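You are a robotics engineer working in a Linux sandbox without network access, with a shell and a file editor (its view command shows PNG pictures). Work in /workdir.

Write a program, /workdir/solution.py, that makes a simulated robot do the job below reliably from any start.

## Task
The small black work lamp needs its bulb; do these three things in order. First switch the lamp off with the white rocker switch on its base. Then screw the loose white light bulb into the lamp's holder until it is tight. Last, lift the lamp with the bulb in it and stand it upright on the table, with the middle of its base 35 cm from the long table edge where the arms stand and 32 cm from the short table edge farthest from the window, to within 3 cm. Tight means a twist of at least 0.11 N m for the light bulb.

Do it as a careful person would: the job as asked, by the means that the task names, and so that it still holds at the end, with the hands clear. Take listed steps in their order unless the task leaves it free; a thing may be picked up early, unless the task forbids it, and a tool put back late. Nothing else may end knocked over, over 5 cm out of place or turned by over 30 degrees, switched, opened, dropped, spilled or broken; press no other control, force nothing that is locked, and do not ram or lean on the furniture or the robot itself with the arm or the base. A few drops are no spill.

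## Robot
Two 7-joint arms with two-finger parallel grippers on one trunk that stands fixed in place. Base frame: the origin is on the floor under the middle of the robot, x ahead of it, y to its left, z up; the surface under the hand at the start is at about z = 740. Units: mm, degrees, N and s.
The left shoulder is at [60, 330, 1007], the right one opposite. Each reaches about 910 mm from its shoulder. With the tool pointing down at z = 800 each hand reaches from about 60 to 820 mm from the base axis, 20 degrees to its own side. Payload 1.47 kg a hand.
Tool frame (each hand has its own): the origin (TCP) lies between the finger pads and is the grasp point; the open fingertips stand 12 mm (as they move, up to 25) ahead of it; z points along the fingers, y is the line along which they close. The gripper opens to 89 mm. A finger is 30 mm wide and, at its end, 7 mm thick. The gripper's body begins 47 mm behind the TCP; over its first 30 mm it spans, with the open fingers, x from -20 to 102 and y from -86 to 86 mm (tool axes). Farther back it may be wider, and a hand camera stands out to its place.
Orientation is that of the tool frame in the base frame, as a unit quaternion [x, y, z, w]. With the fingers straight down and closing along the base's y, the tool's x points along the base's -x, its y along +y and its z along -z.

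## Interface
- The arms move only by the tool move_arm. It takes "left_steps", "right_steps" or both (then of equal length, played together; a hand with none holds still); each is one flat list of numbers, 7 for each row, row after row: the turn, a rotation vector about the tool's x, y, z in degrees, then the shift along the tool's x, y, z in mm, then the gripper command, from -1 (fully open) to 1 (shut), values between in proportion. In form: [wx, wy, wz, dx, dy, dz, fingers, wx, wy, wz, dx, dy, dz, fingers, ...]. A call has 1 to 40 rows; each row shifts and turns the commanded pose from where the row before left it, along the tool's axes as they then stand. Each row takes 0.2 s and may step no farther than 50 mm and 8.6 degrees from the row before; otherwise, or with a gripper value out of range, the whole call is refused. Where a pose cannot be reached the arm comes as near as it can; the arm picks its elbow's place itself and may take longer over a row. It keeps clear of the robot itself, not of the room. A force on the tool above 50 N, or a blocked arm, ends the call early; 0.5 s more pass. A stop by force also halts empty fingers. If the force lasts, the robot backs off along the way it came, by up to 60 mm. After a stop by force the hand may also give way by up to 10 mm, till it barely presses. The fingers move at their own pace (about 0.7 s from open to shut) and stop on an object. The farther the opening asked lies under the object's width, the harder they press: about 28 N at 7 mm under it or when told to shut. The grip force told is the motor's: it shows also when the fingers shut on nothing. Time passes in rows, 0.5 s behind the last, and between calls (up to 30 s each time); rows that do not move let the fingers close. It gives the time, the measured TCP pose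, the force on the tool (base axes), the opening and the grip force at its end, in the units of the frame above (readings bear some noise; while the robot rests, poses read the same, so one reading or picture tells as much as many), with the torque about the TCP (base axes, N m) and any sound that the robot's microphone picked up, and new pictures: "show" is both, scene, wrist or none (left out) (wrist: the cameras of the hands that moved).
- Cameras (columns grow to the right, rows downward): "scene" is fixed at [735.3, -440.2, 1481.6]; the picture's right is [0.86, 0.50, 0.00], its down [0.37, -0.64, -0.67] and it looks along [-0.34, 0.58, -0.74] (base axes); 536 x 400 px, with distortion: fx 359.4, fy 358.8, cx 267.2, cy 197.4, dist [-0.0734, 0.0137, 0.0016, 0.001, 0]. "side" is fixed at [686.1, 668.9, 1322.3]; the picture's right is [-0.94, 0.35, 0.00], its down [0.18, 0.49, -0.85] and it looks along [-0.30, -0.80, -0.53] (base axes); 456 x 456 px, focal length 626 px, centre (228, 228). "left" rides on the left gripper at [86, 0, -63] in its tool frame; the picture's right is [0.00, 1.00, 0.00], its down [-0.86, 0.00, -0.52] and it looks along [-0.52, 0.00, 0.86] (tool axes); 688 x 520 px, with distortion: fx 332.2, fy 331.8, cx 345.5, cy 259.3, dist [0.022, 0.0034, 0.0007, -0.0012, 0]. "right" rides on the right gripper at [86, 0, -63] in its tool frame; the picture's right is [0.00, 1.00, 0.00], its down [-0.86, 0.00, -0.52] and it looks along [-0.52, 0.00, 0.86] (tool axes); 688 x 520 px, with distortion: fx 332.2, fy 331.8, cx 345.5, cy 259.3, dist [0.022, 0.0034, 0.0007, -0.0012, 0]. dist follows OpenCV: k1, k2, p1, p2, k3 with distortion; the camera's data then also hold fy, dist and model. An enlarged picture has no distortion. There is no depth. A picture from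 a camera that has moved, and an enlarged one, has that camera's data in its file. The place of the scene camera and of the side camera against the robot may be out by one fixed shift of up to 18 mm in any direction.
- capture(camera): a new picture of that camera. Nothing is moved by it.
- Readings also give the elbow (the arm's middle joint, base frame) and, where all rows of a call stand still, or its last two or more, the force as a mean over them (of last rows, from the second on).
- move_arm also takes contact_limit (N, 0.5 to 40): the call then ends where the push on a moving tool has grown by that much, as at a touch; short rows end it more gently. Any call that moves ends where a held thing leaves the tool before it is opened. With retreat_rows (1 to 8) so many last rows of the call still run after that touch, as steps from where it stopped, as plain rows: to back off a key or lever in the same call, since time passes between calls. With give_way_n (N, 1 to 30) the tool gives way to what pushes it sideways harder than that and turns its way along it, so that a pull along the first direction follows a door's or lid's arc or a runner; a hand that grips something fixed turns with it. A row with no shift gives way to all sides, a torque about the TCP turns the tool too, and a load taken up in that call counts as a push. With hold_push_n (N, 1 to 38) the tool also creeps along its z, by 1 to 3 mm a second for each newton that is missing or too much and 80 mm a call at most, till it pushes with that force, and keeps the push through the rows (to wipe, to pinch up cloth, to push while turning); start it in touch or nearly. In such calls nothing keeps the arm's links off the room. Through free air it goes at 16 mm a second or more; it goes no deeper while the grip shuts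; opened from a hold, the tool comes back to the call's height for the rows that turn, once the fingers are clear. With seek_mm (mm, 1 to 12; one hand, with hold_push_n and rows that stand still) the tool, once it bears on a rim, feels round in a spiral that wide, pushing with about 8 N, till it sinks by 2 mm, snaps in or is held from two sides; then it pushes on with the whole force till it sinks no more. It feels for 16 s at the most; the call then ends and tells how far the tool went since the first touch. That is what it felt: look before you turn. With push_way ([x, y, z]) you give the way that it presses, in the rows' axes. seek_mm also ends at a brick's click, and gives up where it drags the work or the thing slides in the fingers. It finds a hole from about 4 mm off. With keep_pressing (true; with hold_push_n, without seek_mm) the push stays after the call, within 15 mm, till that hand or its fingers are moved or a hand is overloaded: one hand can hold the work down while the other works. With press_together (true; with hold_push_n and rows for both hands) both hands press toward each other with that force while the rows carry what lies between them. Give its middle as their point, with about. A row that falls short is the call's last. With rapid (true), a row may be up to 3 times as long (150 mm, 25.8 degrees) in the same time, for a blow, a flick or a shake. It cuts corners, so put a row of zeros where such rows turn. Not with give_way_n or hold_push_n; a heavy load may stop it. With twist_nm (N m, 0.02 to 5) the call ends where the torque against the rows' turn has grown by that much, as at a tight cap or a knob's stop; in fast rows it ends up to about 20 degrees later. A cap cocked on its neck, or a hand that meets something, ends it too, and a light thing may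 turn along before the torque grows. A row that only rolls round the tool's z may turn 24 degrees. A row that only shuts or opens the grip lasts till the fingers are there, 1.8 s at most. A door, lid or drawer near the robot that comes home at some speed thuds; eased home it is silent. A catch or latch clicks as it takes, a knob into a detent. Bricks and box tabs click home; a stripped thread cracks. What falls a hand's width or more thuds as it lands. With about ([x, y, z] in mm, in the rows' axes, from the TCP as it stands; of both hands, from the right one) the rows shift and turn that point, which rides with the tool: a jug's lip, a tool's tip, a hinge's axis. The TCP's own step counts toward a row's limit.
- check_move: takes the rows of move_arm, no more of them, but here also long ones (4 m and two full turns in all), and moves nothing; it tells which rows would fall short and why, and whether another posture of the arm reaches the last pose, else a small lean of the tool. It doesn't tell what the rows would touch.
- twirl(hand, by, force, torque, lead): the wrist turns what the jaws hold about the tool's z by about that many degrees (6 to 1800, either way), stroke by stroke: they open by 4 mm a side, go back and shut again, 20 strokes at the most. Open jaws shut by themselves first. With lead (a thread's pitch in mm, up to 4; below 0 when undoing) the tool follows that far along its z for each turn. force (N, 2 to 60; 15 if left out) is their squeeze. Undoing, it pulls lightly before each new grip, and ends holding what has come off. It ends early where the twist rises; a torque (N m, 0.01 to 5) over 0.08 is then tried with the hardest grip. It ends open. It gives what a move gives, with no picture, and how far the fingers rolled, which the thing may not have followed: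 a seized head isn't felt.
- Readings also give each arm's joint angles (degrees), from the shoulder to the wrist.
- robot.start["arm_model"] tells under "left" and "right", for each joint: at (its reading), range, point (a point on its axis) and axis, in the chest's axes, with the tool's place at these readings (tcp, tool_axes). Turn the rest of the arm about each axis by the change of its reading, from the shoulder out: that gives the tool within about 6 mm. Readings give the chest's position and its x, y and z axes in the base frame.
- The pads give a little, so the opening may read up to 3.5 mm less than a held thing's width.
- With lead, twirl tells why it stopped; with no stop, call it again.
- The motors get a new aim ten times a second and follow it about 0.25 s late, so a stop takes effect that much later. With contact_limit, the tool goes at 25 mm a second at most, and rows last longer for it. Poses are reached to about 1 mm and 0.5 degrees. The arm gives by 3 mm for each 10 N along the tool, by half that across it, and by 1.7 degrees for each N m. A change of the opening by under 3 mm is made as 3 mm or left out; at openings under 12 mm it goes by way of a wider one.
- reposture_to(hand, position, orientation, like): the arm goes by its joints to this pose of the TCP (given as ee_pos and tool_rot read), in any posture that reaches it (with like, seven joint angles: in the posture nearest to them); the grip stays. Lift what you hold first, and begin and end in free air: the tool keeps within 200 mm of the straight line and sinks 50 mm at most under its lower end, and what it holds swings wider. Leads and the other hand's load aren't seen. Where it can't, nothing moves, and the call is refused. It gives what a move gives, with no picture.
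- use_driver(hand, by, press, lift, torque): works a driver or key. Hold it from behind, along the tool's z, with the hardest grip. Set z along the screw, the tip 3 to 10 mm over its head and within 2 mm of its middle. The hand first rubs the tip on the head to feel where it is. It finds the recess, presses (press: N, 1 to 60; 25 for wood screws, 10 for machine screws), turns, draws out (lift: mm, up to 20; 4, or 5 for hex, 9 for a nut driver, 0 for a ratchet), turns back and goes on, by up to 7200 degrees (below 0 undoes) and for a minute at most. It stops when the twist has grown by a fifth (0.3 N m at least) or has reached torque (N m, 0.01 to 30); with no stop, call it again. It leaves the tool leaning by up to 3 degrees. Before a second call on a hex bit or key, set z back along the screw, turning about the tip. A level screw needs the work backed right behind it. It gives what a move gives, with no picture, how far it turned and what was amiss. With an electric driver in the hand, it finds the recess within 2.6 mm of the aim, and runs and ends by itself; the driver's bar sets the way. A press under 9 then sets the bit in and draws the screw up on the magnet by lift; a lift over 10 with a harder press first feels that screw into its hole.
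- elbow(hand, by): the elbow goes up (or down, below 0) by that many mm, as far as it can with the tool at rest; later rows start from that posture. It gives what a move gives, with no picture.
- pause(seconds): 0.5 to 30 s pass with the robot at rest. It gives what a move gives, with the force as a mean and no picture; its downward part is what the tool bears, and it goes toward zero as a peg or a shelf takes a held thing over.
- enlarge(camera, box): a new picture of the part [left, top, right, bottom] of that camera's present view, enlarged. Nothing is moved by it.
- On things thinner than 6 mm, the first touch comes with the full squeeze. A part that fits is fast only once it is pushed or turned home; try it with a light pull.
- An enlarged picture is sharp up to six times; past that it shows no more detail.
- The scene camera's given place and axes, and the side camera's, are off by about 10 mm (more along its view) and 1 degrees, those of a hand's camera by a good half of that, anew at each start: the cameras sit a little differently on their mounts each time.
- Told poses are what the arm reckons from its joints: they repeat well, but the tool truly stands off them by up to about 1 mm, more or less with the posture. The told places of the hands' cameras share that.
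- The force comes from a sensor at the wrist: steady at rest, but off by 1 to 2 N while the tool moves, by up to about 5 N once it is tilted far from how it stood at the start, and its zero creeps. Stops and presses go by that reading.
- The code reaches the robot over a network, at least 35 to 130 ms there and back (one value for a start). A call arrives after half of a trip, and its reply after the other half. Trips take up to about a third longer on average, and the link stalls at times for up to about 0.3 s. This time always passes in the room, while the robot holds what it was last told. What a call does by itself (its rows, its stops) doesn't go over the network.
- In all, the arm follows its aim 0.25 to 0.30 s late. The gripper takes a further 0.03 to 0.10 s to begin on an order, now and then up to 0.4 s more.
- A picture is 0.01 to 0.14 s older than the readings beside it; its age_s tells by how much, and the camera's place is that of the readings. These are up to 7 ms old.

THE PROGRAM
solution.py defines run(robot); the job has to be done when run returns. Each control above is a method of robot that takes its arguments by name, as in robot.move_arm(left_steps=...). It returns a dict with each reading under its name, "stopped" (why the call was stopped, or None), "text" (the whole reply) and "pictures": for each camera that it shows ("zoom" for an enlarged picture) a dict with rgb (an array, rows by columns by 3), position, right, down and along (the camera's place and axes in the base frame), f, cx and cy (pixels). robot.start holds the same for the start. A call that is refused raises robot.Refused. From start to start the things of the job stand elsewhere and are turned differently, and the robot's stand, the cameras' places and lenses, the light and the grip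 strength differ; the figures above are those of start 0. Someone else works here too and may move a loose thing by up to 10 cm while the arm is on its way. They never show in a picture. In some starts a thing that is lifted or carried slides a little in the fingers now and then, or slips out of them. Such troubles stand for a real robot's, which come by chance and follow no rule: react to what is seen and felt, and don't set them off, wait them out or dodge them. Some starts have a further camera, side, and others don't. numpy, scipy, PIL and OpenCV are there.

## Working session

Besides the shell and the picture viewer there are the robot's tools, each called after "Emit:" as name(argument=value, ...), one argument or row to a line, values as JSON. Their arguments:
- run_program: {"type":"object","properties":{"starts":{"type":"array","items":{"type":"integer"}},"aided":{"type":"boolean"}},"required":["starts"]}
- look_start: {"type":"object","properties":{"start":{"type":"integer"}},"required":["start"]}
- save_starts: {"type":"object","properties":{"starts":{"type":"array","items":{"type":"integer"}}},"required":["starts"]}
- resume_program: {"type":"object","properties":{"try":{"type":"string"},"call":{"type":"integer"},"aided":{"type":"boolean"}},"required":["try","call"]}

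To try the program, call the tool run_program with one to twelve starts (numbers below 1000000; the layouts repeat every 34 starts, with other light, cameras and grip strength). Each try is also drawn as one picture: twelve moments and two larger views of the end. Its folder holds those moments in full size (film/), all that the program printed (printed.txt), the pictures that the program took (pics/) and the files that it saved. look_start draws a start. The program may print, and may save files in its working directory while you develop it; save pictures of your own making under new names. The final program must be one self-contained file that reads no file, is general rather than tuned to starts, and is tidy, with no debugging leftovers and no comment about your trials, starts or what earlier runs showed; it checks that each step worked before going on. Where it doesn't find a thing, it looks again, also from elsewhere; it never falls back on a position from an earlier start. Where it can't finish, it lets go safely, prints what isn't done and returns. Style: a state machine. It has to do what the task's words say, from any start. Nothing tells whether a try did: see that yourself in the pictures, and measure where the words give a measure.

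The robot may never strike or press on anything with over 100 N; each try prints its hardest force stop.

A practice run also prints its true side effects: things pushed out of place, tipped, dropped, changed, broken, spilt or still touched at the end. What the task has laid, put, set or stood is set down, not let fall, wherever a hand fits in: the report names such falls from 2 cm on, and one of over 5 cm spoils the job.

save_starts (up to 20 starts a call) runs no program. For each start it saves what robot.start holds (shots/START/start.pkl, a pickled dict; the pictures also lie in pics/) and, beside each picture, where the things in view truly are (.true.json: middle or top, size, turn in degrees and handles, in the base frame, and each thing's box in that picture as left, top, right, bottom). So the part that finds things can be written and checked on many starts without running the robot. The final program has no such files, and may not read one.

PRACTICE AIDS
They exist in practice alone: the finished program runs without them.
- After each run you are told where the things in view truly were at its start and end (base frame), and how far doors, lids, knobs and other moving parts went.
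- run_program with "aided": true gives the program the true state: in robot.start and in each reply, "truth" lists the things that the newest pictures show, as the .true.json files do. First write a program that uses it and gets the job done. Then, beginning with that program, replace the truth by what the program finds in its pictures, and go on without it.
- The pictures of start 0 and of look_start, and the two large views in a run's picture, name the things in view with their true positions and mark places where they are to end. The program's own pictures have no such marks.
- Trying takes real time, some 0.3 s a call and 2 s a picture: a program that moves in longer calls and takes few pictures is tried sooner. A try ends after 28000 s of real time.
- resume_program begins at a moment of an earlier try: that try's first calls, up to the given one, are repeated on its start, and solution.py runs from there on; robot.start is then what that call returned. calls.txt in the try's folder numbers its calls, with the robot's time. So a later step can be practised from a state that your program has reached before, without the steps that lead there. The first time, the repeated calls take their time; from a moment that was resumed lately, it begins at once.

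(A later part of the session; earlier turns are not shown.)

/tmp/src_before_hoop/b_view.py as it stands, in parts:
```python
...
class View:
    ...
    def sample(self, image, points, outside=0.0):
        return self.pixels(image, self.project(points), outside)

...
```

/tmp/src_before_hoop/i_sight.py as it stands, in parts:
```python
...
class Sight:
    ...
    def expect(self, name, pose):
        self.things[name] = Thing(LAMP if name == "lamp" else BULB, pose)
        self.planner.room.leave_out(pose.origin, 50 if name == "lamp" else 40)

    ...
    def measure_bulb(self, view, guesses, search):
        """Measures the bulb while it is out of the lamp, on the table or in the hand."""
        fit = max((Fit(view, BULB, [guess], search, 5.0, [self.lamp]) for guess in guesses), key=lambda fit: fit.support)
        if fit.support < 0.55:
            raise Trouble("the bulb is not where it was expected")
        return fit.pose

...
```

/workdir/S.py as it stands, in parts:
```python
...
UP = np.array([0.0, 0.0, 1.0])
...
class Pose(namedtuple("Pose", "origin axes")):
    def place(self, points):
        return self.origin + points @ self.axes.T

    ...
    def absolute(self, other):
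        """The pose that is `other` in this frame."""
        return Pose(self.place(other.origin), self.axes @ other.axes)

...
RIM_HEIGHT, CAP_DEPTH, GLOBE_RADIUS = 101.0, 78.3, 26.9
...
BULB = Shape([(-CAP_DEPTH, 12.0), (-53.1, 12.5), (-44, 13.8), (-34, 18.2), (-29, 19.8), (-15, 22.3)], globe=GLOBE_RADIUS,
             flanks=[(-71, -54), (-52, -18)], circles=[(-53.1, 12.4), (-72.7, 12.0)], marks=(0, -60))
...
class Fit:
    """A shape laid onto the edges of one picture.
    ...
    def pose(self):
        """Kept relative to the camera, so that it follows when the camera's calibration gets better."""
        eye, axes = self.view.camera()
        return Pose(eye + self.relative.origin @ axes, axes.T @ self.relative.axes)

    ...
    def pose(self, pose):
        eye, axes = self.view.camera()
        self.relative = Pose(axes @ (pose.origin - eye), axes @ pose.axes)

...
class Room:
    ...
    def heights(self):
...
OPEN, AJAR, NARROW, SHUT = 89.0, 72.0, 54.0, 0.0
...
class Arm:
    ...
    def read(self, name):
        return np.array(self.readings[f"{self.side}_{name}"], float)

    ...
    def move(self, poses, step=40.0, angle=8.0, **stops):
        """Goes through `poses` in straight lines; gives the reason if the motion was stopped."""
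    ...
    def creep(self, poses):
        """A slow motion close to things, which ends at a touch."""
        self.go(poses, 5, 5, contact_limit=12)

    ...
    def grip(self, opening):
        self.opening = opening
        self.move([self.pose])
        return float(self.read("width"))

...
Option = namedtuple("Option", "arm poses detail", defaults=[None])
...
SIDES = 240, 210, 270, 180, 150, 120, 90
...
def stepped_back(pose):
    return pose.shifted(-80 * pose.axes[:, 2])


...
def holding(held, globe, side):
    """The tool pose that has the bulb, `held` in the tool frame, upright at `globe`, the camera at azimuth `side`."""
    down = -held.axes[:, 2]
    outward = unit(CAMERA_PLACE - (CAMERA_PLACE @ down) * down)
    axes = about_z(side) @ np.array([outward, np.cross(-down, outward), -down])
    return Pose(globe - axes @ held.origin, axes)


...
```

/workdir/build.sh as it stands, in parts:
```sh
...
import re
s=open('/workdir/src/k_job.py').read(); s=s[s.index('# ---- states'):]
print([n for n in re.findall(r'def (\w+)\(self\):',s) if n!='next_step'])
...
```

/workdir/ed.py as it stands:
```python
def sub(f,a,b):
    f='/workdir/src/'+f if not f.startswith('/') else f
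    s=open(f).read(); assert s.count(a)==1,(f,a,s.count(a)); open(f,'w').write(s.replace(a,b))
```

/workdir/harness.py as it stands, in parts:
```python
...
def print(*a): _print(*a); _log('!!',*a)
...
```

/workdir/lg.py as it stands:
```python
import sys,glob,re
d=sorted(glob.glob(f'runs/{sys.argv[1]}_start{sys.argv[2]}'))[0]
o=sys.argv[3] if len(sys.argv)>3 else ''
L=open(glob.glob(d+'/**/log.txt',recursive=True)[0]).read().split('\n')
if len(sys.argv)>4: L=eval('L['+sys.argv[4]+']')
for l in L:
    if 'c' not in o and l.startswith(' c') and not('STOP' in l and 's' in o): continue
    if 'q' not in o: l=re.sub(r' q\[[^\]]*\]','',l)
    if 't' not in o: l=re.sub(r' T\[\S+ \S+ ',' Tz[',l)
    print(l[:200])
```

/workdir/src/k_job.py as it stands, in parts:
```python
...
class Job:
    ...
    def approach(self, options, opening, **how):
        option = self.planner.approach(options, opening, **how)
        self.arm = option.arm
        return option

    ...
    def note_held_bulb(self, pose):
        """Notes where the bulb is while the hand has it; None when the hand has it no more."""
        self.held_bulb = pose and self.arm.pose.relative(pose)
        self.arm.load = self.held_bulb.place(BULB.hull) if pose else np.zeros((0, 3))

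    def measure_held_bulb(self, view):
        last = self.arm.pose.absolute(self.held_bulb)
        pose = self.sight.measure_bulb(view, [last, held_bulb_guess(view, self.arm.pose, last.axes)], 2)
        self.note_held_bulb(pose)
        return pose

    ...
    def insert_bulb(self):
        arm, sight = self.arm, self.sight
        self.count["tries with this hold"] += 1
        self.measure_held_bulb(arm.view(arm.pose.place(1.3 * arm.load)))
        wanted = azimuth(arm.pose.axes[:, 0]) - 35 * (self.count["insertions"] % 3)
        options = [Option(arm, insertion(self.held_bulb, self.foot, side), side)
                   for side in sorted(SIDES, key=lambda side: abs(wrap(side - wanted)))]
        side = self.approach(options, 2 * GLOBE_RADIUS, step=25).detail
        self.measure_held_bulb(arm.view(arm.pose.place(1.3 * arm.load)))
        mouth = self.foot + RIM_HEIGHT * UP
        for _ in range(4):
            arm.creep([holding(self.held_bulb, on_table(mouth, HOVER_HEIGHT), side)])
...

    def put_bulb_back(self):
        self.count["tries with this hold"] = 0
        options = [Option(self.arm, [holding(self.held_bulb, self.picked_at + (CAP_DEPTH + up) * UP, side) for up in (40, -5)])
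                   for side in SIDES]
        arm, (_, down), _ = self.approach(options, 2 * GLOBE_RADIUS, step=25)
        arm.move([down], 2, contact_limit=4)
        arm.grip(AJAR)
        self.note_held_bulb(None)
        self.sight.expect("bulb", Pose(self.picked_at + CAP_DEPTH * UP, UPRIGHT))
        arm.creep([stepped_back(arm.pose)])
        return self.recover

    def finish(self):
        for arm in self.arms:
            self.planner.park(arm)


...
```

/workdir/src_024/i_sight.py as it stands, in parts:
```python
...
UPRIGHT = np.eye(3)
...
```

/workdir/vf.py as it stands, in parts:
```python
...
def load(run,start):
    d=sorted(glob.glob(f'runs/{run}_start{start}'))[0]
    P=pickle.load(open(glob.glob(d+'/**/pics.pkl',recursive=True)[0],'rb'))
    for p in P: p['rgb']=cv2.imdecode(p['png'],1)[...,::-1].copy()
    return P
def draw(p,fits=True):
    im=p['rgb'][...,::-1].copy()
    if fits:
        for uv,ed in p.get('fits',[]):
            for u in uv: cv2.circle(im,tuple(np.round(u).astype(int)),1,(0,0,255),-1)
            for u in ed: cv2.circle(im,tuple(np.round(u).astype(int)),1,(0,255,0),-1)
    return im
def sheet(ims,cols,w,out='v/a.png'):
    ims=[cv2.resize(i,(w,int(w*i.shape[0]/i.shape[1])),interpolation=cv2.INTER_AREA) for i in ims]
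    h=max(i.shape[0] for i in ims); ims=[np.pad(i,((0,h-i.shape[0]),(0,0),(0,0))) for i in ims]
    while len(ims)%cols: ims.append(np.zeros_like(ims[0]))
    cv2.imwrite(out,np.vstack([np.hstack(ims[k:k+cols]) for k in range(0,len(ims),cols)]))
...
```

```bash
cd /workdir && python - <<'E'
from ed import sub
sub('i_sight.py','''        fit = max((Fit(view, BULB, [guess], search, 5.0, [self.lamp]) for guess in guesses), key=lambda fit: fit.support)
''','''        fits = [Fit(view, BULB, [guess], search, 5.0, [self.lamp]) for guess in guesses]
        fit = max(fits, key=lambda fit: fit.support * fit.count)
''')
sub('k_job.py','''    def measure_held_bulb(self, view):
        last = self.arm.pose.absolute(self.held_bulb)
''','''    def measure_held_bulb(self, view=None):
        view = view or self.arm.view(self.arm.pose.place(1.3 * self.arm.load))
        last = self.arm.pose.absolute(self.held_bulb)
''')
s=open('src/k_job.py').read()
s=s.replace("self.measure_held_bulb(arm.view(arm.pose.place(1.3 * arm.load)))","self.measure_held_bulb()")
a=s.index("    def put_bulb_back(self):"); b=s.index("    def finish(self):")
s=s[:a]+'''    def put_bulb_back(self):
        """Stands the bulb where it was picked up, for another hold or for good."""
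        def standing(side, heights):
            return [holding(self.held_bulb, self.picked_at + (CAP_DEPTH + height) * UP, side) for height in heights]

        self.count["tries with this hold"] = 0
        arm, _, side = self.approach([Option(self.arm, standing(side, (15, 0)), side) for side in SIDES], 2 * GLOBE_RADIUS, step=25)
        self.measure_held_bulb()
        arm.move(standing(side, (8, -5)), 2, 3, contact_limit=4)
        arm.grip(AJAR)
        self.note_held_bulb(None)
        self.sight.expect("bulb", Pose(self.picked_at + CAP_DEPTH * UP, UPRIGHT))
        arm.creep([stepped_back(arm.pose)])
        return self.recover

'''+s[b:]
open('src/k_job.py','w').write(s)
E
./build.sh; cat src/b_view.py | head -70; python - <<'E'
import random
random.seed(77)
print([(s,s%34) for s in random.sample(range(10000,999999),6)])
E
```

```text
Not done: switching the lamp off, screwing the bulb in, standing the lamp at its place.


# ---------------------------------------------------------------- pictures

class View:
    """A hand camera's picture without distortion.

    `light` and `blueness` are measured against the table's wood, and `ground` marks bare wood or carpet.
    `mount` is that camera's estimated error (shift, turn); `hand` is the gripper, which hides a part of the scene.
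    """

    def __init__(self, picture, mount, hand):
        self.mount, self.hand = mount, hand
        self.told_eye = np.array(picture["position"], float)
        self.told_axes = unit(np.array([picture["right"], picture["down"], picture["along"]], float))
        self.f, self.centre = picture["f"], np.array([picture["cx"], picture["cy"]])
        rgb = picture["rgb"]
        if "dist" in picture:
            ideal = np.array([[self.f, 0, self.centre[0]], [0, self.f, self.centre[1]], [0, 0, 1]])
            real = ideal.copy()
            real[1, 1] = picture["fy"]
            maps = cv2.initUndistortRectifyMap(real, np.array(picture["dist"], float), None, ideal, rgb.shape[1::-1], cv2.CV_32F)
            rgb = cv2.remap(rgb, *maps, cv2.INTER_LINEAR, borderMode=cv2.BORDER_REPLICATE)
        self.size = np.array(rgb.shape[1::-1])
        red, green, blue = cv2.split(np.log(cv2.GaussianBlur(rgb.astype(np.float32), (0, 0), 0.8) + 6))
        self.light, self.blueness, greenness = (red + green + blue) / 3, blue - red, green - (red + blue) / 2
        wood = (self.blueness < -0.3) & (self.blueness > -0.8) & (greenness > 0.04) & (self.light > 4.2)
        if wood.sum() < 500:
            wood = self.blueness <= np.percentile(self.blueness, 20)
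        self.light -= np.median(self.light[wood])
        self.blueness -= np.percentile(self.blueness[wood], 40)
        greenness -= np.median(greenness[wood])
        self.ground = (np.abs(self.blueness) < 0.19) & (np.abs(greenness + 0.02) < 0.07) & (self.light > -0.9)

    def camera(self, mount=None):
        mount = self.mount if mount is None else mount
        return self.told_eye + mount[:3] @ self.told_axes, turn(mount[3:]) @ self.told_axes

    @property
    def eye(self):
        return self.camera()[0]

    def project(self, points, mount=None):
        eye, axes = self.camera(mount)
        local = (points - eye) @ axes.T
        return self.centre + self.f * local[..., :2] / np.maximum(local[..., 2:], 1e-3)

    def outline(self, points, tangents):
        """The pixels of a contour, and its normals in the picture."""
        uv = self.project(points)
        return uv, unit(self.project(points + 0.1 * tangents) - uv)[..., ::-1] * [1, -1]

    def pixels(self, image, uv, outside=0.0):
        flat = np.clip(uv.reshape(-1, 2), -9, 9999).astype(np.float32)
        padded = np.concatenate([flat, np.zeros((1024 - len(flat) % 1024, 2), np.float32)]).reshape(-1, 1024, 2)
        values = cv2.remap(image, padded, None, cv2.INTER_LINEAR, borderValue=(outside,) * 3)
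        return values.reshape((-1,) + image.shape[2:])[:len(flat)].reshape(uv.shape[:-1] + image.shape[2:])

    def sample(self, image, points, outside=0.0):
        return self.pixels(image, self.project(points), outside)

    @property
    def pale(self):
        return ramp(self.blueness, 0.10, 0.24) * ramp(self.light, -0.55, -0.3)

    @property
    def dark(self):
        return ramp(-self.light, 0.35, 0.7) * ramp(self.blueness, 0.05, 0.2)
[(847933, 7), (275005, 13), (351737, 7), (216899, 13), (262175, 1), (212511, 11)]
```

Emit:
run_program(
  starts=[3533,3504,1105,2113,9021,5030,6012,7015],
  aided=true,
)

```text
start 3533: the program ran to its end; ended at 713 s after 381 calls; force stops 0; side effects: none; picture: runs/036_start3533/film.png
truly, at the start (base frame, mm): lamp switch middle [722.0, 113.0, 758.0], turned to 10.0 degrees (shut -10.0, open 10.0); work lamp middle [698.0, 108.0, 790.0], turned 99.0 degrees; table corner top [630.0, -70.0, 740.0], turned -90.0 degrees; light bulb middle [600.0, -50.0, 792.0], turned -90.0 degrees; memory stick middle [627.0, -201.0, 744.0], turned 8.0 degrees; memory stick middle [627.0, -140.0, 744.0], turned -10.0 degrees; memory stick middle [635.0, -171.0, 744.0], turned -1.0 degrees; lamp plug middle [630.0, 234.0, 806.0], turned 0.0 degrees; tester switch middle [662.0, -355.0, 771.0], turned to -10.0 degrees (shut -10.0, open 10.0); speed dial middle [664.0, -404.0, 777.0], turned to 0.0 degrees (shut 0.0, open 270.0); reset button middle [822.0, -87.0, 1074.0], slid to -0.0 (shut 0.0, open 2.0); fan speed button middle [817.0, -64.0, 1073.0], slid to -0.0 (shut 0.0, open 2.0); fan tester middle [675.0, -402.0, 758.0], turned -90.0 degrees; power button middle [821.0, -33.0, 1073.0], slid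 to -0.0 (shut 0.0, open 2.0)
truly, at the end (base frame, mm): lamp switch middle [620.0, -13.0, 758.0], turned to -10.0 degrees (shut -10.0, open 10.0); work lamp middle [630.0, -36.0, 790.0], turned -160.0 degrees; table corner top [630.0, -70.0, 740.0], turned -90.0 degrees; front spare board slot left latch middle [583.0, -610.0, 796.0], turned to 35.0 degrees (shut 0.0, open 35.0); rear spare board slot left latch middle [597.0, -615.0, 797.0], turned to 0.0 degrees (shut 0.0, open 35.0); speed dial middle [664.0, -404.0, 777.0], turned to 0.0 degrees (shut 0.0, open 270.0); processor middle [600.0, -515.0, 746.0], turned -82.0 degrees; chip tray middle [600.0, -515.0, 743.0], turned -82.0 degrees; tester switch middle [662.0, -355.0, 771.0], turned to -10.0 degrees (shut -10.0, open 10.0); block battery middle [675.0, -452.0, 753.0], turned -90.0 degrees; lamp plug middle [630.0, 234.0, 806.0], turned 0.0 degrees; fan tester middle [675.0, -402.0, 758.0], turned -90.0 degrees; memory module middle [597.0, -685.0, 804.0], turned -90.0 degrees; coin cell clip middle [663.0, -631.0, 793.0], turned to 0.0 degrees (shut 0.0, open 35.0); coin cell middle [675.0, -631.0, 790.0], turned -90.0 degrees; socket plate middle [650.0, -685.0, 792.0], turned to -0.0 degrees (shut 0.0, open 110.0)
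truly, parts that move: lamp switch turns from -10 (shut) to 10 (open) degrees: 10 at the start, -10 to 10 on the way, -10 at the end; tester switch turns from -10 (shut) to 10 (open) degrees: -10 at the start, -10 to -10 on the way, -10 at the end; speed dial turns from 0 (shut) to 270 (open) degrees: 0 at the start, 0 to 0 on the way, 0 at the end; reset button slides from 0 (shut) to 2 (open) mm: -0 at the start, -0 to -0 on the way, -0 at the end; fan speed button slides from 0 (shut) to 2 (open) mm: -0 at the start, -0 to -0 on the way, -0 at the end; power button slides from 0 (shut) to 2 (open) mm: -0 at the start, -0 to -0 on the way, -0 at the end; bit case lid turns from 0 (shut) to 150 (open) degrees: -0 at the start, -0 to -0 on the way, -0 at the end; socket plate turns from 0 (shut) to 110 (open) degrees: -0 at the start, -0 to -0 on the way, -0 at the end
insert_bulb: injected: no way
insert_bulb: injected: no way
insert_bulb: injected: no way
The job is done.

start 3504: the program ran to its end; ended at 635 s after 327 calls; force stops 0; side effects: none; picture: runs/036_start3504/film.png
truly, at the start (base frame, mm): lamp switch middle [693.0, 106.0, 758.0], turned to 10.0 degrees (shut -10.0, open 10.0); work lamp middle [671.0, 96.0, 790.0], turned 111.0 degrees; table corner top [630.0, -70.0, 740.0], turned -90.0 degrees; light bulb middle [600.0, -50.0, 792.0], turned -90.0 degrees; lamp plug middle [630.0, 234.0, 806.0], turned 0.0 degrees; memory stick middle [627.0, -140.0, 744.0], turned -10.0 degrees; memory stick middle [635.0, -171.0, 744.0], turned -1.0 degrees; memory stick middle [627.0, -201.0, 744.0], turned 8.0 degrees; fan speed button middle [817.0, -64.0, 1073.0], slid to -0.0 (shut 0.0, open 2.0); reset button middle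 [822.0, -87.0, 1074.0], slid to -0.0 (shut 0.0, open 2.0); power button middle [821.0, -33.0, 1073.0], slid to -0.0 (shut 0.0, open 2.0)
truly, at the end (base frame, mm): lamp switch middle [622.0, -13.0, 758.0], turned to -10.0 degrees (shut -10.0, open 10.0); work lamp middle [632.0, -36.0, 790.0], turned -161.0 degrees; table corner top [630.0, -70.0, 740.0], turned -90.0 degrees; front spare board slot left latch middle [583.0, -610.0, 796.0], turned to 35.0 degrees (shut 0.0, open 35.0); rear spare board slot left latch middle [597.0, -615.0, 797.0], turned to 0.0 degrees (shut 0.0, open 35.0); speed dial middle [664.0, -404.0, 777.0], turned to 0.0 degrees (shut 0.0, open 270.0); processor middle [600.0, -515.0, 746.0], turned -82.0 degrees; chip tray middle [600.0, -515.0, 743.0], turned -82.0 degrees; tester switch middle [662.0, -355.0, 771.0], turned to -10.0 degrees (shut -10.0, open 10.0); block battery middle [675.0, -452.0, 753.0], turned -90.0 degrees; lamp plug middle [630.0, 234.0, 806.0], turned 0.0 degrees; fan tester middle [675.0, -402.0, 758.0], turned -90.0 degrees; memory module middle [597.0, -685.0, 804.0], turned -90.0 degrees; coin cell clip middle [663.0, -631.0, 793.0], turned to 0.0 degrees (shut 0.0, open 35.0); coin cell middle [675.0, -631.0, 790.0], turned -90.0 degrees; socket plate middle [650.0, -685.0, 792.0], turned to -0.0 degrees (shut 0.0, open 110.0)
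truly, parts that move: lamp switch turns from -10 (shut) to 10 (open) degrees: 10 at the start, -10 to 10 on the way, -10 at the end; fan speed button slides from 0 (shut) to 2 (open) mm: -0 at the start, -0 to -0 on the way, -0 at the end; reset button slides from 0 (shut) to 2 (open) mm: -0 at the start, -0 to -0 on the way, -0 at the end; power button slides from 0 (shut) to 2 (open) mm: -0 at the start, -0 to -0 on the way, -0 at the end; bit case lid turns from 0 (shut) to 150 (open) degrees: -0 at the start, -0 to -0 on the way, -0 at the end; tester switch turns from -10 (shut) to 10 (open) degrees: -10 at the start, -10 to -10 on the way, -10 at the end; front radiator screw turns from 720 (shut) to 0 (open) degrees: 720 at the start, 720 to 720 on the way, 720 at the end; speed dial turns from 0 (shut) to 270 (open) degrees: 0 at the start, 0 to 0 on the way, 0 at the end
insert_bulb: injected: no way
insert_bulb: injected: no way
insert_bulb: injected: no way
The job is done.

start 1105: the program ran to its end; ended at 431 s after 236 calls; force stops 0; side effects: none; picture: runs/036_start1105/film.png
truly, at the start (base frame, mm): lamp switch middle [515.0, 112.0, 758.0], turned to 10.0 degrees (shut -10.0, open 10.0); work lamp middle [523.0, 89.0, 790.0], turned -166.0 degrees; table corner top [580.0, -70.0, 740.0], turned -90.0 degrees; light bulb middle [550.0, -50.0, 792.0], turned -90.0 degrees; memory stick middle [577.0, -140.0, 744.0], turned -10.0 degrees; memory stick middle [585.0, -171.0, 744.0], turned -1.0 degrees; memory stick middle [577.0, -201.0, 744.0], turned 8.0 degrees; fan speed button middle [767.0, -64.0, 1073.0], slid to -0.0 (shut 0.0, open 2.0); reset button middle [772.0, -87.0, 1074.0], slid to -0.0 (shut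 0.0, open 2.0); power button middle [771.0, -33.0, 1073.0], slid to -0.0 (shut 0.0, open 2.0); lamp plug middle [580.0, 234.0, 806.0], turned 0.0 degrees; tester switch middle [612.0, -355.0, 771.0], turned to -10.0 degrees (shut -10.0, open 10.0); lamp cord middle [535.0, 194.0, 746.0]; speed dial middle [614.0, -404.0, 777.0], turned to 0.0 degrees (shut 0.0, open 270.0); fan tester middle [625.0, -402.0, 758.0], turned -90.0 degrees
truly, at the end (base frame, mm): lamp switch middle [560.0, -18.0, 758.0], turned to -10.0 degrees (shut -10.0, open 10.0); work lamp middle [579.0, -35.0, 790.0], turned -136.0 degrees; table corner top [580.0, -70.0, 740.0], turned -90.0 degrees; speed dial middle [614.0, -404.0, 777.0], turned to 0.0 degrees (shut 0.0, open 270.0); front spare board slot left latch middle [533.0, -610.0, 796.0], turned to 35.0 degrees (shut 0.0, open 35.0); rear spare board slot left latch middle [547.0, -615.0, 797.0], turned to 0.0 degrees (shut 0.0, open 35.0); processor middle [550.0, -515.0, 746.0], turned -82.0 degrees; tester switch middle [612.0, -355.0, 771.0], turned to -10.0 degrees (shut -10.0, open 10.0); chip tray middle [550.0, -515.0, 743.0], turned -82.0 degrees; block battery middle [625.0, -452.0, 753.0], turned -90.0 degrees; fan tester middle [625.0, -402.0, 758.0], turned -90.0 degrees; lamp plug middle [580.0, 234.0, 806.0], turned 0.0 degrees; coin cell clip middle [613.0, -631.0, 793.0], turned to 0.0 degrees (shut 0.0, open 35.0); memory module middle [547.0, -685.0, 804.0], turned -90.0 degrees; coin cell middle [625.0, -631.0, 790.0], turned -90.0 degrees; socket plate middle [600.0, -685.0, 792.0], turned to -0.0 degrees (shut 0.0, open 110.0)
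truly, parts that move: lamp switch turns from -10 (shut) to 10 (open) degrees: 10 at the start, -10 to 10 on the way, -10 at the end; fan speed button slides from 0 (shut) to 2 (open) mm: -0 at the start, -0 to -0 on the way, -0 at the end; reset button slides from 0 (shut) to 2 (open) mm: -0 at the start, -0 to -0 on the way, -0 at the end; power button slides from 0 (shut) to 2 (open) mm: -0 at the start, -0 to -0 on the way, -0 at the end; tester switch turns from -10 (shut) to 10 (open) degrees: -10 at the start, -10 to -10 on the way, -10 at the end; speed dial turns from 0 (shut) to 270 (open) degrees: 0 at the start, 0 to 0 on the way, 0 at the end; bit case lid turns from 0 (shut) to 150 (open) degrees: -0 at the start, -0 to -0 on the way, -0 at the end; front radiator rotor turns from 0 (shut) to 360 (open) degrees: -0 at the start, -0 to -0 on the way, -0 at the end
pick_bulb: the left hand did not get there (injected: the held thing left the tool)
The job is done.

start 2113: the program ran to its end; ended at 892 s after 408 calls; force stops 0; side effects: bulb tipped; picture: runs/036_start2113/film.png
truly, at the start (base frame, mm): lamp switch middle [445.0, 153.0, 758.0], turned to 10.0 degrees (shut -10.0, open 10.0); work lamp middle [462.0, 135.0, 790.0], turned -141.0 degrees; table corner top [530.0, -20.0, 740.0], turned -90.0 degrees; light bulb middle [500.0, 0.0, 792.0], turned -90.0 degrees; lamp plug middle [530.0, 284.0, 806.0], turned 0.0 degrees; lamp cord middle [475.0, 258.0, 747.0]; memory stick middle [527.0, -90.0, 744.0], turned -10.0 degrees; memory stick middle [535.0, -120.0, 744.0], turned -1.0 degrees; memory stick middle [527.0, -151.0, 744.0], turned 8.0 degrees; tester switch middle [562.0, -305.0, 771.0], turned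 to -10.0 degrees (shut -10.0, open 10.0); bit case lid middle [648.0, 286.0, 759.0], turned to -0.0 degrees (shut 0.0, open 150.0); bit case middle [648.0, 286.0, 748.0], turned -50.0 degrees; speed dial middle [564.0, -354.0, 777.0], turned to 0.0 degrees (shut 0.0, open 270.0); front radiator rotor middle [834.0, -90.0, 941.0], turned to -0.0 degrees (shut 0.0, open 360.0); fan tester middle [575.0, -352.0, 758.0], turned -90.0 degrees; cable tie middle [715.0, 261.0, 742.0], turned -90.0 degrees
truly, at the end (base frame, mm): lamp switch middle [445.0, 153.0, 758.0], turned to -10.0 degrees (shut -10.0, open 10.0); work lamp middle [462.0, 135.0, 790.0], turned -141.0 degrees; table corner top [530.0, -20.0, 740.0], turned -90.0 degrees; front spare board slot left latch middle [483.0, -560.0, 796.0], turned to 35.0 degrees (shut 0.0, open 35.0); rear spare board slot left latch middle [497.0, -565.0, 797.0], turned to 0.0 degrees (shut 0.0, open 35.0); lamp plug middle [530.0, 284.0, 806.0], turned 0.0 degrees; speed dial middle [564.0, -354.0, 777.0], turned to 0.0 degrees (shut 0.0, open 270.0); processor middle [500.0, -465.0, 746.0], turned -82.0 degrees; coin cell clip middle [563.0, -581.0, 793.0], turned to 0.0 degrees (shut 0.0, open 35.0); chip tray middle [500.0, -465.0, 743.0], turned -82.0 degrees; memory module middle [497.0, -635.0, 804.0], turned -90.0 degrees; coin cell middle [575.0, -581.0, 790.0], turned -90.0 degrees; block battery middle [575.0, -401.0, 753.0], turned -90.0 degrees; tester switch middle [562.0, -305.0, 771.0], turned to -10.0 degrees (shut -10.0, open 10.0); fan tester middle [575.0, -352.0, 758.0], turned -90.0 degrees; socket plate middle [550.0, -635.0, 792.0], turned to -0.0 degrees (shut 0.0, open 110.0)
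truly, parts that move: lamp switch turns from -10 (shut) to 10 (open) degrees: 10 at the start, -10 to 10 on the way, -10 at the end; tester switch turns from -10 (shut) to 10 (open) degrees: -10 at the start, -10 to -10 on the way, -10 at the end; bit case lid turns from 0 (shut) to 150 (open) degrees: -0 at the start, -0 to -0 on the way, -0 at the end; speed dial turns from 0 (shut) to 270 (open) degrees: 0 at the start, 0 to 0 on the way, 0 at the end; front radiator rotor turns from 0 (shut) to 360 (open) degrees: -0 at the start, -0 to -0 on the way, -0 at the end; case fan rotor turns from 0 (shut) to 360 (open) degrees: -0 at the start, -0 to -0 on the way, -0 at the end; power button slides from 0 (shut) to 2 (open) mm: -0 at the start, -0 to -0 on the way, -0 at the end; reset button slides from 0 (shut) to 2 (open) mm: -0 at the start, -0 to -0 on the way, -0 at the end
insert_bulb: the left hand did not get there (injected: the held thing left the tool)
pick_bulb: no clear way was found
pick_bulb: no clear way was found
pick_bulb: no clear way was found
pick_bulb: no clear way was found
pick_bulb: no clear way was found
pick_bulb: no clear way was found
survey: no clear way was found
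pick_bulb: no clear way was found
survey: no clear way was found
pick_bulb: no clear way was found
survey: no clear way was found
Not done: screwing the bulb in, standing the lamp at its place.

start 9021: the program ran to its end; ended at 456 s after 241 calls; force stops 0; side effects: none; picture: runs/036_start9021/film.png
truly, at the start (base frame, mm): lamp switch middle [619.0, 91.0, 758.0], turned to 10.0 degrees (shut -10.0, open 10.0); work lamp middle [598.0, 104.0, 790.0], turned 54.0 degrees; table corner top [580.0, -20.0, 740.0], turned -90.0 degrees; lamp plug middle [580.0, 284.0, 806.0], turned 0.0 degrees; light bulb middle [550.0, 0.0, 792.0], turned -90.0 degrees; lamp cord middle [557.0, 149.0, 747.0]; fan speed button middle [767.0, -14.0, 1073.0], slid to -0.0 (shut 0.0, open 2.0); memory stick middle [577.0, -90.0, 744.0], turned -10.0 degrees; reset button middle [772.0, -37.0, 1074.0], slid to -0.0 (shut 0.0, open 2.0); memory stick middle [577.0, -151.0, 744.0], turned 8.0 degrees; memory stick middle [585.0, -121.0, 744.0], turned -1.0 degrees; power button middle [771.0, 17.0, 1073.0], slid to -0.0 (shut 0.0, open 2.0); bit case lid middle [699.0, 286.0, 759.0], turned to -0.0 degrees (shut 0.0, open 150.0); bit case middle [698.0, 286.0, 748.0], turned -50.0 degrees; tester switch middle [612.0, -305.0, 771.0], turned to -10.0 degrees (shut -10.0, open 10.0)
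truly, at the end (base frame, mm): lamp switch middle [567.0, 3.0, 758.0], turned to -10.0 degrees (shut -10.0, open 10.0); work lamp middle [583.0, 23.0, 790.0], turned -45.0 degrees; table corner top [580.0, -20.0, 740.0], turned -90.0 degrees; front spare board slot left latch middle [533.0, -560.0, 796.0], turned to 35.0 degrees (shut 0.0, open 35.0); rear spare board slot left latch middle [547.0, -565.0, 797.0], turned to 0.0 degrees (shut 0.0, open 35.0); processor middle [550.0, -465.0, 746.0], turned -82.0 degrees; lamp plug middle [580.0, 284.0, 806.0], turned 0.0 degrees; chip tray middle [550.0, -465.0, 743.0], turned -82.0 degrees; speed dial middle [614.0, -354.0, 777.0], turned to 0.0 degrees (shut 0.0, open 270.0); memory module middle [547.0, -635.0, 804.0], turned -90.0 degrees; coin cell clip middle [613.0, -581.0, 793.0], turned to 0.0 degrees (shut 0.0, open 35.0); coin cell middle [625.0, -581.0, 790.0], turned -90.0 degrees; block battery middle [625.0, -402.0, 753.0], turned -90.0 degrees; tester switch middle [612.0, -305.0, 771.0], turned to -10.0 degrees (shut -10.0, open 10.0); fan tester middle [625.0, -352.0, 758.0], turned -90.0 degrees; socket plate middle [600.0, -635.0, 792.0], turned to -0.0 degrees (shut 0.0, open 110.0)
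truly, parts that move: lamp switch turns from -10 (shut) to 10 (open) degrees: 10 at the start, -10 to 10 on the way, -10 at the end; fan speed button slides from 0 (shut) to 2 (open) mm: -0 at the start, -0 to -0 on the way, -0 at the end; reset button slides from 0 (shut) to 2 (open) mm: -0 at the start, -0 to -0 on the way, -0 at the end; power button slides from 0 (shut) to 2 (open) mm: -0 at the start, -0 to -0 on the way, -0 at the end; bit case lid turns from 0 (shut) to 150 (open) degrees: -0 at the start, -0 to -0 on the way, -0 at the end; tester switch turns from -10 (shut) to 10 (open) degrees: -10 at the start, -10 to -10 on the way, -10 at the end; speed dial turns from 0 (shut) to 270 (open) degrees: 0 at the start, 0 to 0 on the way, 0 at the end; front computer slot left latch turns from 0 (shut) to 35 (open) degrees: 0 at the start, 0 to 0 on the way, 0 at the end
pick_bulb: the left hand did not get there (injected: the held thing left the tool)
The job is done.

start 5030: the program ran to its end; ended at 520 s after 354 calls; force stops 0; side effects: none; picture: runs/036_start5030/film.png
truly, at the start (base frame, mm): lamp switch middle [628.0, -10.0, 758.0], turned to 10.0 degrees (shut -10.0, open 10.0); work lamp middle [646.0, -27.0, 790.0], turned -137.0 degrees; table corner top [580.0, -70.0, 740.0], turned -90.0 degrees; lamp plug middle [580.0, 234.0, 806.0], turned 0.0 degrees; light bulb middle [550.0, -50.0, 792.0], turned -90.0 degrees; lamp cord middle [593.0, 118.0, 746.0]; fan speed button middle [767.0, -64.0, 1073.0], slid to -0.0 (shut 0.0, open 2.0); reset button middle [772.0, -87.0, 1074.0], slid to -0.0 (shut 0.0, open 2.0); memory stick middle [577.0, -140.0, 744.0], turned -10.0 degrees; power button middle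 [771.0, -33.0, 1073.0], slid to -0.0 (shut 0.0, open 2.0); memory stick middle [577.0, -201.0, 744.0], turned 8.0 degrees; memory stick middle [585.0, -171.0, 744.0], turned -1.0 degrees; bit case lid middle [699.0, 236.0, 759.0], turned to -0.0 degrees (shut 0.0, open 150.0); bit case middle [698.0, 236.0, 748.0], turned -50.0 degrees
truly, at the end (base frame, mm): lamp switch middle [561.0, -19.0, 758.0], turned to -10.0 degrees (shut -10.0, open 10.0); work lamp middle [579.0, -36.0, 790.0], turned -137.0 degrees; table corner top [580.0, -70.0, 740.0], turned -90.0 degrees; speed dial middle [614.0, -404.0, 777.0], turned to 0.0 degrees (shut 0.0, open 270.0); front spare board slot left latch middle [533.0, -610.0, 796.0], turned to 35.0 degrees (shut 0.0, open 35.0); rear spare board slot left latch middle [547.0, -615.0, 797.0], turned to 0.0 degrees (shut 0.0, open 35.0); processor middle [550.0, -515.0, 746.0], turned -82.0 degrees; tester switch middle [612.0, -355.0, 771.0], turned to -10.0 degrees (shut -10.0, open 10.0); chip tray middle [550.0, -515.0, 743.0], turned -82.0 degrees; block battery middle [625.0, -452.0, 753.0], turned -90.0 degrees; fan tester middle [625.0, -402.0, 758.0], turned -90.0 degrees; lamp plug middle [580.0, 234.0, 806.0], turned 0.0 degrees; coin cell clip middle [613.0, -631.0, 793.0], turned to 0.0 degrees (shut 0.0, open 35.0); memory module middle [547.0, -685.0, 804.0], turned -90.0 degrees; coin cell middle [625.0, -631.0, 790.0], turned -90.0 degrees; socket plate middle [600.0, -685.0, 792.0], turned to -0.0 degrees (shut 0.0, open 110.0)
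truly, parts that move: lamp switch turns from -10 (shut) to 10 (open) degrees: 10 at the start, -10 to 10 on the way, -10 at the end; fan speed button slides from 0 (shut) to 2 (open) mm: -0 at the start, -0 to -0 on the way, -0 at the end; reset button slides from 0 (shut) to 2 (open) mm: -0 at the start, -0 to -0 on the way, -0 at the end; power button slides from 0 (shut) to 2 (open) mm: -0 at the start, -0 to -0 on the way, -0 at the end; bit case lid turns from 0 (shut) to 150 (open) degrees: -0 at the start, -0 to -0 on the way, -0 at the end; tester switch turns from -10 (shut) to 10 (open) degrees: -10 at the start, -10 to -10 on the way, -10 at the end; speed dial turns from 0 (shut) to 270 (open) degrees: 0 at the start, 0 to 0 on the way, 0 at the end; front radiator rotor turns from 0 (shut) to 360 (open) degrees: -0 at the start, -0 to -0 on the way, -0 at the end
lift_lamp: the left hand did not get there (injected: the held thing left the tool)
The job is done.

start 6012: the program ran to its end; ended at 615 s after 418 calls; force stops 0; side effects: none; picture: runs/036_start6012/film.png
truly, at the start (base frame, mm): lamp switch middle [676.0, -97.0, 758.0], turned to 10.0 degrees (shut -10.0, open 10.0); work lamp middle [698.0, -87.0, 790.0], turned -71.0 degrees; table corner top [630.0, -120.0, 740.0], turned -90.0 degrees; light bulb middle [600.0, -100.0, 792.0], turned -90.0 degrees; lamp plug middle [630.0, 184.0, 806.0], turned 0.0 degrees; memory stick middle [627.0, -251.0, 744.0], turned 8.0 degrees; lamp cord middle [609.0, 61.0, 746.0]; memory stick middle [627.0, -190.0, 744.0], turned -10.0 degrees; memory stick middle [635.0, -221.0, 744.0], turned -1.0 degrees; reset button middle [822.0, -137.0, 1074.0], slid to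 -0.0 (shut 0.0, open 2.0); fan speed button middle [817.0, -114.0, 1073.0], slid to -0.0 (shut 0.0, open 2.0); power button middle [821.0, -83.0, 1073.0], slid to -0.0 (shut 0.0, open 2.0)
truly, at the end (base frame, mm): lamp switch middle [604.0, -88.0, 758.0], turned to -10.0 degrees (shut -10.0, open 10.0); work lamp middle [629.0, -85.0, 790.0], turned -86.0 degrees; table corner top [630.0, -120.0, 740.0], turned -90.0 degrees; speed dial middle [664.0, -454.0, 777.0], turned to 0.0 degrees (shut 0.0, open 270.0); tester switch middle [662.0, -405.0, 771.0], turned to -10.0 degrees (shut -10.0, open 10.0); processor middle [600.0, -565.0, 746.0], turned -82.0 degrees; front spare board slot left latch middle [583.0, -660.0, 796.0], turned to 35.0 degrees (shut 0.0, open 35.0); chip tray middle [600.0, -565.0, 743.0], turned -82.0 degrees; fan tester middle [675.0, -452.0, 758.0], turned -90.0 degrees; rear spare board slot left latch middle [597.0, -665.0, 797.0], turned to 0.0 degrees (shut 0.0, open 35.0); block battery middle [675.0, -502.0, 753.0], turned -90.0 degrees; lamp plug middle [630.0, 184.0, 806.0], turned 0.0 degrees; memory stick middle [627.0, -251.0, 744.0], turned 8.0 degrees; memory module middle [597.0, -735.0, 804.0], turned -90.0 degrees; memory stick middle [635.0, -221.0, 744.0], turned -1.0 degrees; coin cell middle [675.0, -681.0, 790.0], turned -90.0 degrees
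truly, parts that move: lamp switch turns from -10 (shut) to 10 (open) degrees: 10 at the start, -10 to 10 on the way, -10 at the end; reset button slides from 0 (shut) to 2 (open) mm: -0 at the start, -0 to -0 on the way, -0 at the end; fan speed button slides from 0 (shut) to 2 (open) mm: -0 at the start, -0 to -0 on the way, -0 at the end; power button slides from 0 (shut) to 2 (open) mm: -0 at the start, -0 to -0 on the way, -0 at the end; bit case lid turns from 0 (shut) to 150 (open) degrees: -0 at the start, -0 to -0 on the way, -0 at the end; front radiator screw turns from 720 (shut) to 0 (open) degrees: 720 at the start, 720 to 720 on the way, 720 at the end; tester switch turns from -10 (shut) to 10 (open) degrees: -10 at the start, -10 to -10 on the way, -10 at the end; speed dial turns from 0 (shut) to 270 (open) degrees: 0 at the start, 0 to 0 on the way, 0 at the end
carry_lamp: the lamp slid in the fingers
The job is done.

start 7015: the program ran to its end; ended at 474 s after 250 calls; force stops 0; side effects: none; picture: runs/036_start7015/film.png
truly, at the start (base frame, mm): lamp switch middle [619.0, 91.0, 758.0], turned to 10.0 degrees (shut -10.0, open 10.0); work lamp middle [598.0, 104.0, 790.0], turned 54.0 degrees; table corner top [580.0, -20.0, 740.0], turned -90.0 degrees; lamp plug middle [580.0, 284.0, 806.0], turned 0.0 degrees; light bulb middle [550.0, 0.0, 792.0], turned -90.0 degrees; lamp cord middle [557.0, 149.0, 747.0]; memory stick middle [577.0, -90.0, 744.0], turned -10.0 degrees; memory stick middle [585.0, -121.0, 744.0], turned -1.0 degrees; memory stick middle [577.0, -151.0, 744.0], turned 8.0 degrees; fan speed button middle [767.0, -14.0, 1073.0], slid to -0.0 (shut 0.0, open 2.0); reset button middle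 [772.0, -37.0, 1074.0], slid to -0.0 (shut 0.0, open 2.0); power button middle [771.0, 17.0, 1073.0], slid to -0.0 (shut 0.0, open 2.0); bit case lid middle [699.0, 286.0, 759.0], turned to -0.0 degrees (shut 0.0, open 150.0); bit case middle [698.0, 286.0, 748.0], turned -50.0 degrees; tester switch middle [612.0, -305.0, 771.0], turned to -10.0 degrees (shut -10.0, open 10.0)
truly, at the end (base frame, mm): lamp switch middle [556.0, 12.0, 758.0], turned to -10.0 degrees (shut -10.0, open 10.0); work lamp middle [580.0, 15.0, 790.0], turned -88.0 degrees; table corner top [580.0, -20.0, 740.0], turned -90.0 degrees; front spare board slot left latch middle [533.0, -560.0, 796.0], turned to 35.0 degrees (shut 0.0, open 35.0); rear spare board slot left latch middle [547.0, -565.0, 797.0], turned to 0.0 degrees (shut 0.0, open 35.0); processor middle [550.0, -465.0, 746.0], turned -82.0 degrees; lamp plug middle [580.0, 284.0, 806.0], turned 0.0 degrees; chip tray middle [550.0, -465.0, 743.0], turned -82.0 degrees; speed dial middle [614.0, -354.0, 777.0], turned to 0.0 degrees (shut 0.0, open 270.0); memory module middle [547.0, -635.0, 804.0], turned -90.0 degrees; coin cell clip middle [613.0, -581.0, 793.0], turned to 0.0 degrees (shut 0.0, open 35.0); coin cell middle [625.0, -581.0, 790.0], turned -90.0 degrees; block battery middle [625.0, -402.0, 753.0], turned -90.0 degrees; tester switch middle [612.0, -305.0, 771.0], turned to -10.0 degrees (shut -10.0, open 10.0); fan tester middle [625.0, -352.0, 758.0], turned -90.0 degrees; socket plate middle [600.0, -635.0, 792.0], turned to -0.0 degrees (shut 0.0, open 110.0)
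truly, parts that move: lamp switch turns from -10 (shut) to 10 (open) degrees: 10 at the start, -10 to 10 on the way, -10 at the end; fan speed button slides from 0 (shut) to 2 (open) mm: -0 at the start, -0 to -0 on the way, -0 at the end; reset button slides from 0 (shut) to 2 (open) mm: -0 at the start, -0 to -0 on the way, -0 at the end; power button slides from 0 (shut) to 2 (open) mm: -0 at the start, -0 to -0 on the way, -0 at the end; bit case lid turns from 0 (shut) to 150 (open) degrees: -0 at the start, -0 to -0 on the way, -0 at the end; tester switch turns from -10 (shut) to 10 (open) degrees: -10 at the start, -10 to -10 on the way, -10 at the end; speed dial turns from 0 (shut) to 270 (open) degrees: 0 at the start, 0 to 0 on the way, 0 at the end; front computer slot left latch turns from 0 (shut) to 35 (open) degrees: 0 at the start, 0 to 0 on the way, 0 at the end
insert_bulb: the cap did not go into the holder
The job is done.
```

```bash
cd /workdir; python dg.py 036 | grep -v "INJECT\|injected" | cut -c1-170 | uniq -c | head -40; python lg.py 036 2113 s 2>/dev/null | awk '/INJECT/{f=1} f' | grep -v "option\|obs\|fit LAMP" | cut -c1-120 | head -30; python - <<'E'
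import vf
P=vf.load('036',2113)
print([(i,p['state']) for i,p in enumerate(P) if p['state']=='find_bulb'][:4])
E
```

```text
      1 036 1105(L17) str6/720 rel715.0 H154.1 walk1/-14.0 tilt1 unw 54 54 car4 rock -1.14 0.32 0.90 0.43 0.23 like .88 .35 .97 .80 low finB0.09 lifL0.75 F12
      1 036 2113(L5) str0/ relNone H[] walkNone/None tilt0 unw 29 28 28 28 28 28 28 28 28 car0 rock -1.96 0.38 1.41 1.31 1.32 1.35 1.33 1.34 1.31 1.35 like .79 .46 .99 .88 low fi
      3       !! pick_bulb: no clear way was found
      1       !! home left
      3       !! pick_bulb: no clear way was found
      1       !! survey: no clear way was found
      1       !! pick_bulb: no clear way was found
      1       !! survey: no clear way was found
      1       !! pick_bulb: no clear way was found
      1       !! survey: no clear way was found
      1       !! Not done: screwing the bulb in, standing the lamp at its place.
      1 036 3504(L2) str8/720 rel720.0 H153.6 walk1/0.0 tilt1 unw 138 139 139 138 car5 rock -0.62 0.34 0.15 0.17 0.32 0.32 0.30 like .91 .21 .96 .77 low finB0.2 insL0.71 F9
      1       !! home left
      1       !! no way out left
      1 036 3533(L31) str12/712 rel714.0 H153.6 walk2/1.0 tilt1 unw 150 151 151 152 car6 rock -0.70 0.38 0.33 0.35 0.59 0.35 0.28 like .90 .22 .95 .80 low finB0.2 putB0.38 F9
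      1       !! no way out left
      1 036 5030(L32) str18/713 rel716.0 H154.0 walk2/0.0 tilt0 unw 26 car2 rock -1.84 0.23 0.22 0.20 0.27 like .72 .19 .97 .77 low finB0.2 carL0.74 F9
      1 036 6012(L28) str18/713 rel712.0 H153.8 walk8/-12.0 tilt1 unw -40 car3 rock -0.87 0.38 0.34 0.33 0.32 like .68 .21 .94 .84 low finB0.29 carL0.43 F14
      1       !! carry_lamp: the lamp slid in the fingers
      1 036 7015(L11) str6/712 rel715.0 H153.8 walk0/0.0 tilt1 unw -165 -165 car7 rock -1.37 0.29 0.44 0.31 0.34 0.16 like .86 .25 .96 .83 low finB0.31 carL0.69 F10
      1       !! home right
      1       !! insert_bulb: the cap did not go into the holder
      1 036 9021(L11) str7/729 rel712.0 H153.5 walk5/-19.0 tilt1 unw -165 -166 car4 rock -1.51 0.33 1.00 0.44 0.30 like .85 .25 .97 .87 low finB0.11 lifL0.76 F10
!! INJECT slip
 c68 move_ l n6 t143 [480.9 67.2 945.0] F[-0.4 -0.3 0.2] Tz[0.010] w0.0 STOP injected: the held thing left the tool
  TRUTH light bulb [648.0, -113.0, 762.0] yaw 9.0 tilt 79
!! insert_bulb: the left hand did not get there (injected: the held thing left the tool)
== recover cpu28 mem350
== survey cpu28 mem350
  place [460.0 132.0 740.0] 0.73
  place [504.0 284.0 740.0] 0.33
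== study_lamp cpu33 mem352
  rocker [130.00 1.41]
  goal [527.8 16.2 740.0] unwind 28
== find_bulb cpu47 mem371
  place [596.0 -108.0 740.0] 0.68
  place [644.0 -92.0 740.0] 0.80
  fit BULB [605.5 -82.2 806.4] ax[0.3 4.0] sup0.15/114 pic 36
  fit BULB [643.4 -87.9 767.7] ax[-8.7 55.4] sup0.93/122 pic 36
== pick_bulb cpu49 mem376
!! pick_bulb: no clear way was found
== recover cpu50 mem397
== survey cpu50 mem397
  place [464.0 132.0 740.0] 0.79
  place [504.0 280.0 740.0] 0.46
== study_lamp cpu55 mem397
  rocker [130.00 1.31]
  goal [527.8 16.2 740.0] unwind 28
== find_bulb cpu69 mem397
  place [568.0 316.0 740.0] 0.71
  place [644.0 -96.0 740.0] 0.80
  fit BULB [638.8 -130.3 813.1] ax[-1.6 -0.2] sup0.26/116 pic 52
  fit BULB [642.0 -88.0 767.4] ax[-8.9 55.6] sup0.93/122 pic 52
[(14, 'find_bulb'), (15, 'find_bulb'), (35, 'find_bulb'), (36, 'find_bulb')]
```

View /workdir/runs/036_start2113/film.png

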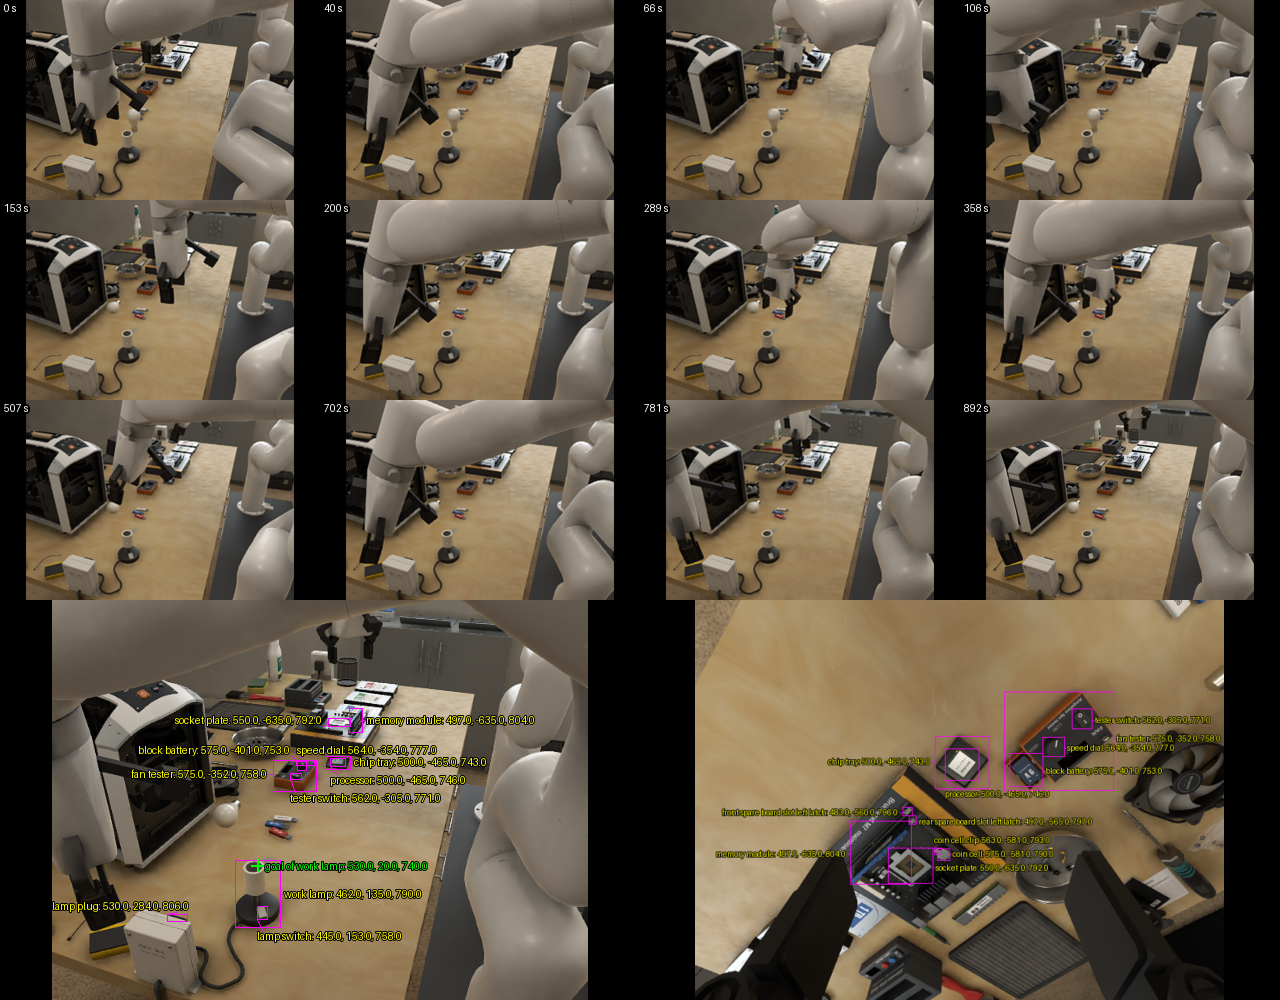

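```bash
cd /workdir && python lg.py 036 2113 cq 2>/dev/null | grep -B14 -m1 "survey: no clear" | cut -c1-170; python - <<'E'
import vf,numpy as np,cv2
P=vf.load('036',2113)
h=np.load('runs/036_start2113/heights.npy')
im=cv2.applyColorMap(np.clip((h-740)/400*255,0,255).astype(np.uint8),cv2.COLORMAP_JET)[::-1,::-1]
im=cv2.resize(im,None,fx=3,fy=3,interpolation=cv2.INTER_NEAREST)
vf.sheet([vf.draw(P[35]),im],2,600)
E
```

```text
  fit BULB [639.4 -130.9 814.0] ax[-1.5 -0.5] sup0.28/115 pic 116
  fit BULB [642.8 -87.7 767.3] ax[-8.7 55.6] sup0.97/120 pic 116
== pick_bulb cpu165 mem459
!! pick_bulb: no clear way was found
== recover cpu166 mem469
 c300 move_ r n8 t649 [460.5 -205.2 1049.2] F[-0.7 0.5 -0.4] Tz[-0.030] w88.8 q[29 -16 -14 121 4 70 119] 
 c301 move_ r n9 t652 [465.5 -438.6 1049.9] F[-0.6 0.9 -0.9] Tz[-0.020] w88.8 q[14 -18 -29 121 -1 70 123] 
== survey cpu166 mem469
 c302 move_ l n16 t656 [291.3 199.8 1074.7] F[0.1 0.2 0.1] Tz[0.000] w88.8 q[2 -40 17 131 12 93 -165] 
  option left lean5 side360 cam180 None gaps [217 138 322] cpu166
 c304 move_ r n2 t657 [465.7 -438.8 1050.4] F[-0.3 0.3 -0.5] Tz[-0.010] w88.8 q[14 -18 -28 120 -1 70 123] 
 c305 repos r n0 t664 [425.7 -122.6 1049.1] F[-0.5 0.0 -0.1] Tz[-0.020] w88.8 q[30 -8 -1 111 2 81 -152] 
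 c306 move_ r n5 t666 [289.2 -200.7 1077.0] F[-0.6 0.1 -0.2] Tz[-0.020] w88.8 q[28 -38 -0 131 2 92 -153] 
  option right lean5 side360 cam180 None gaps [217 123 322] cpu167
!! survey: no clear way was found
```

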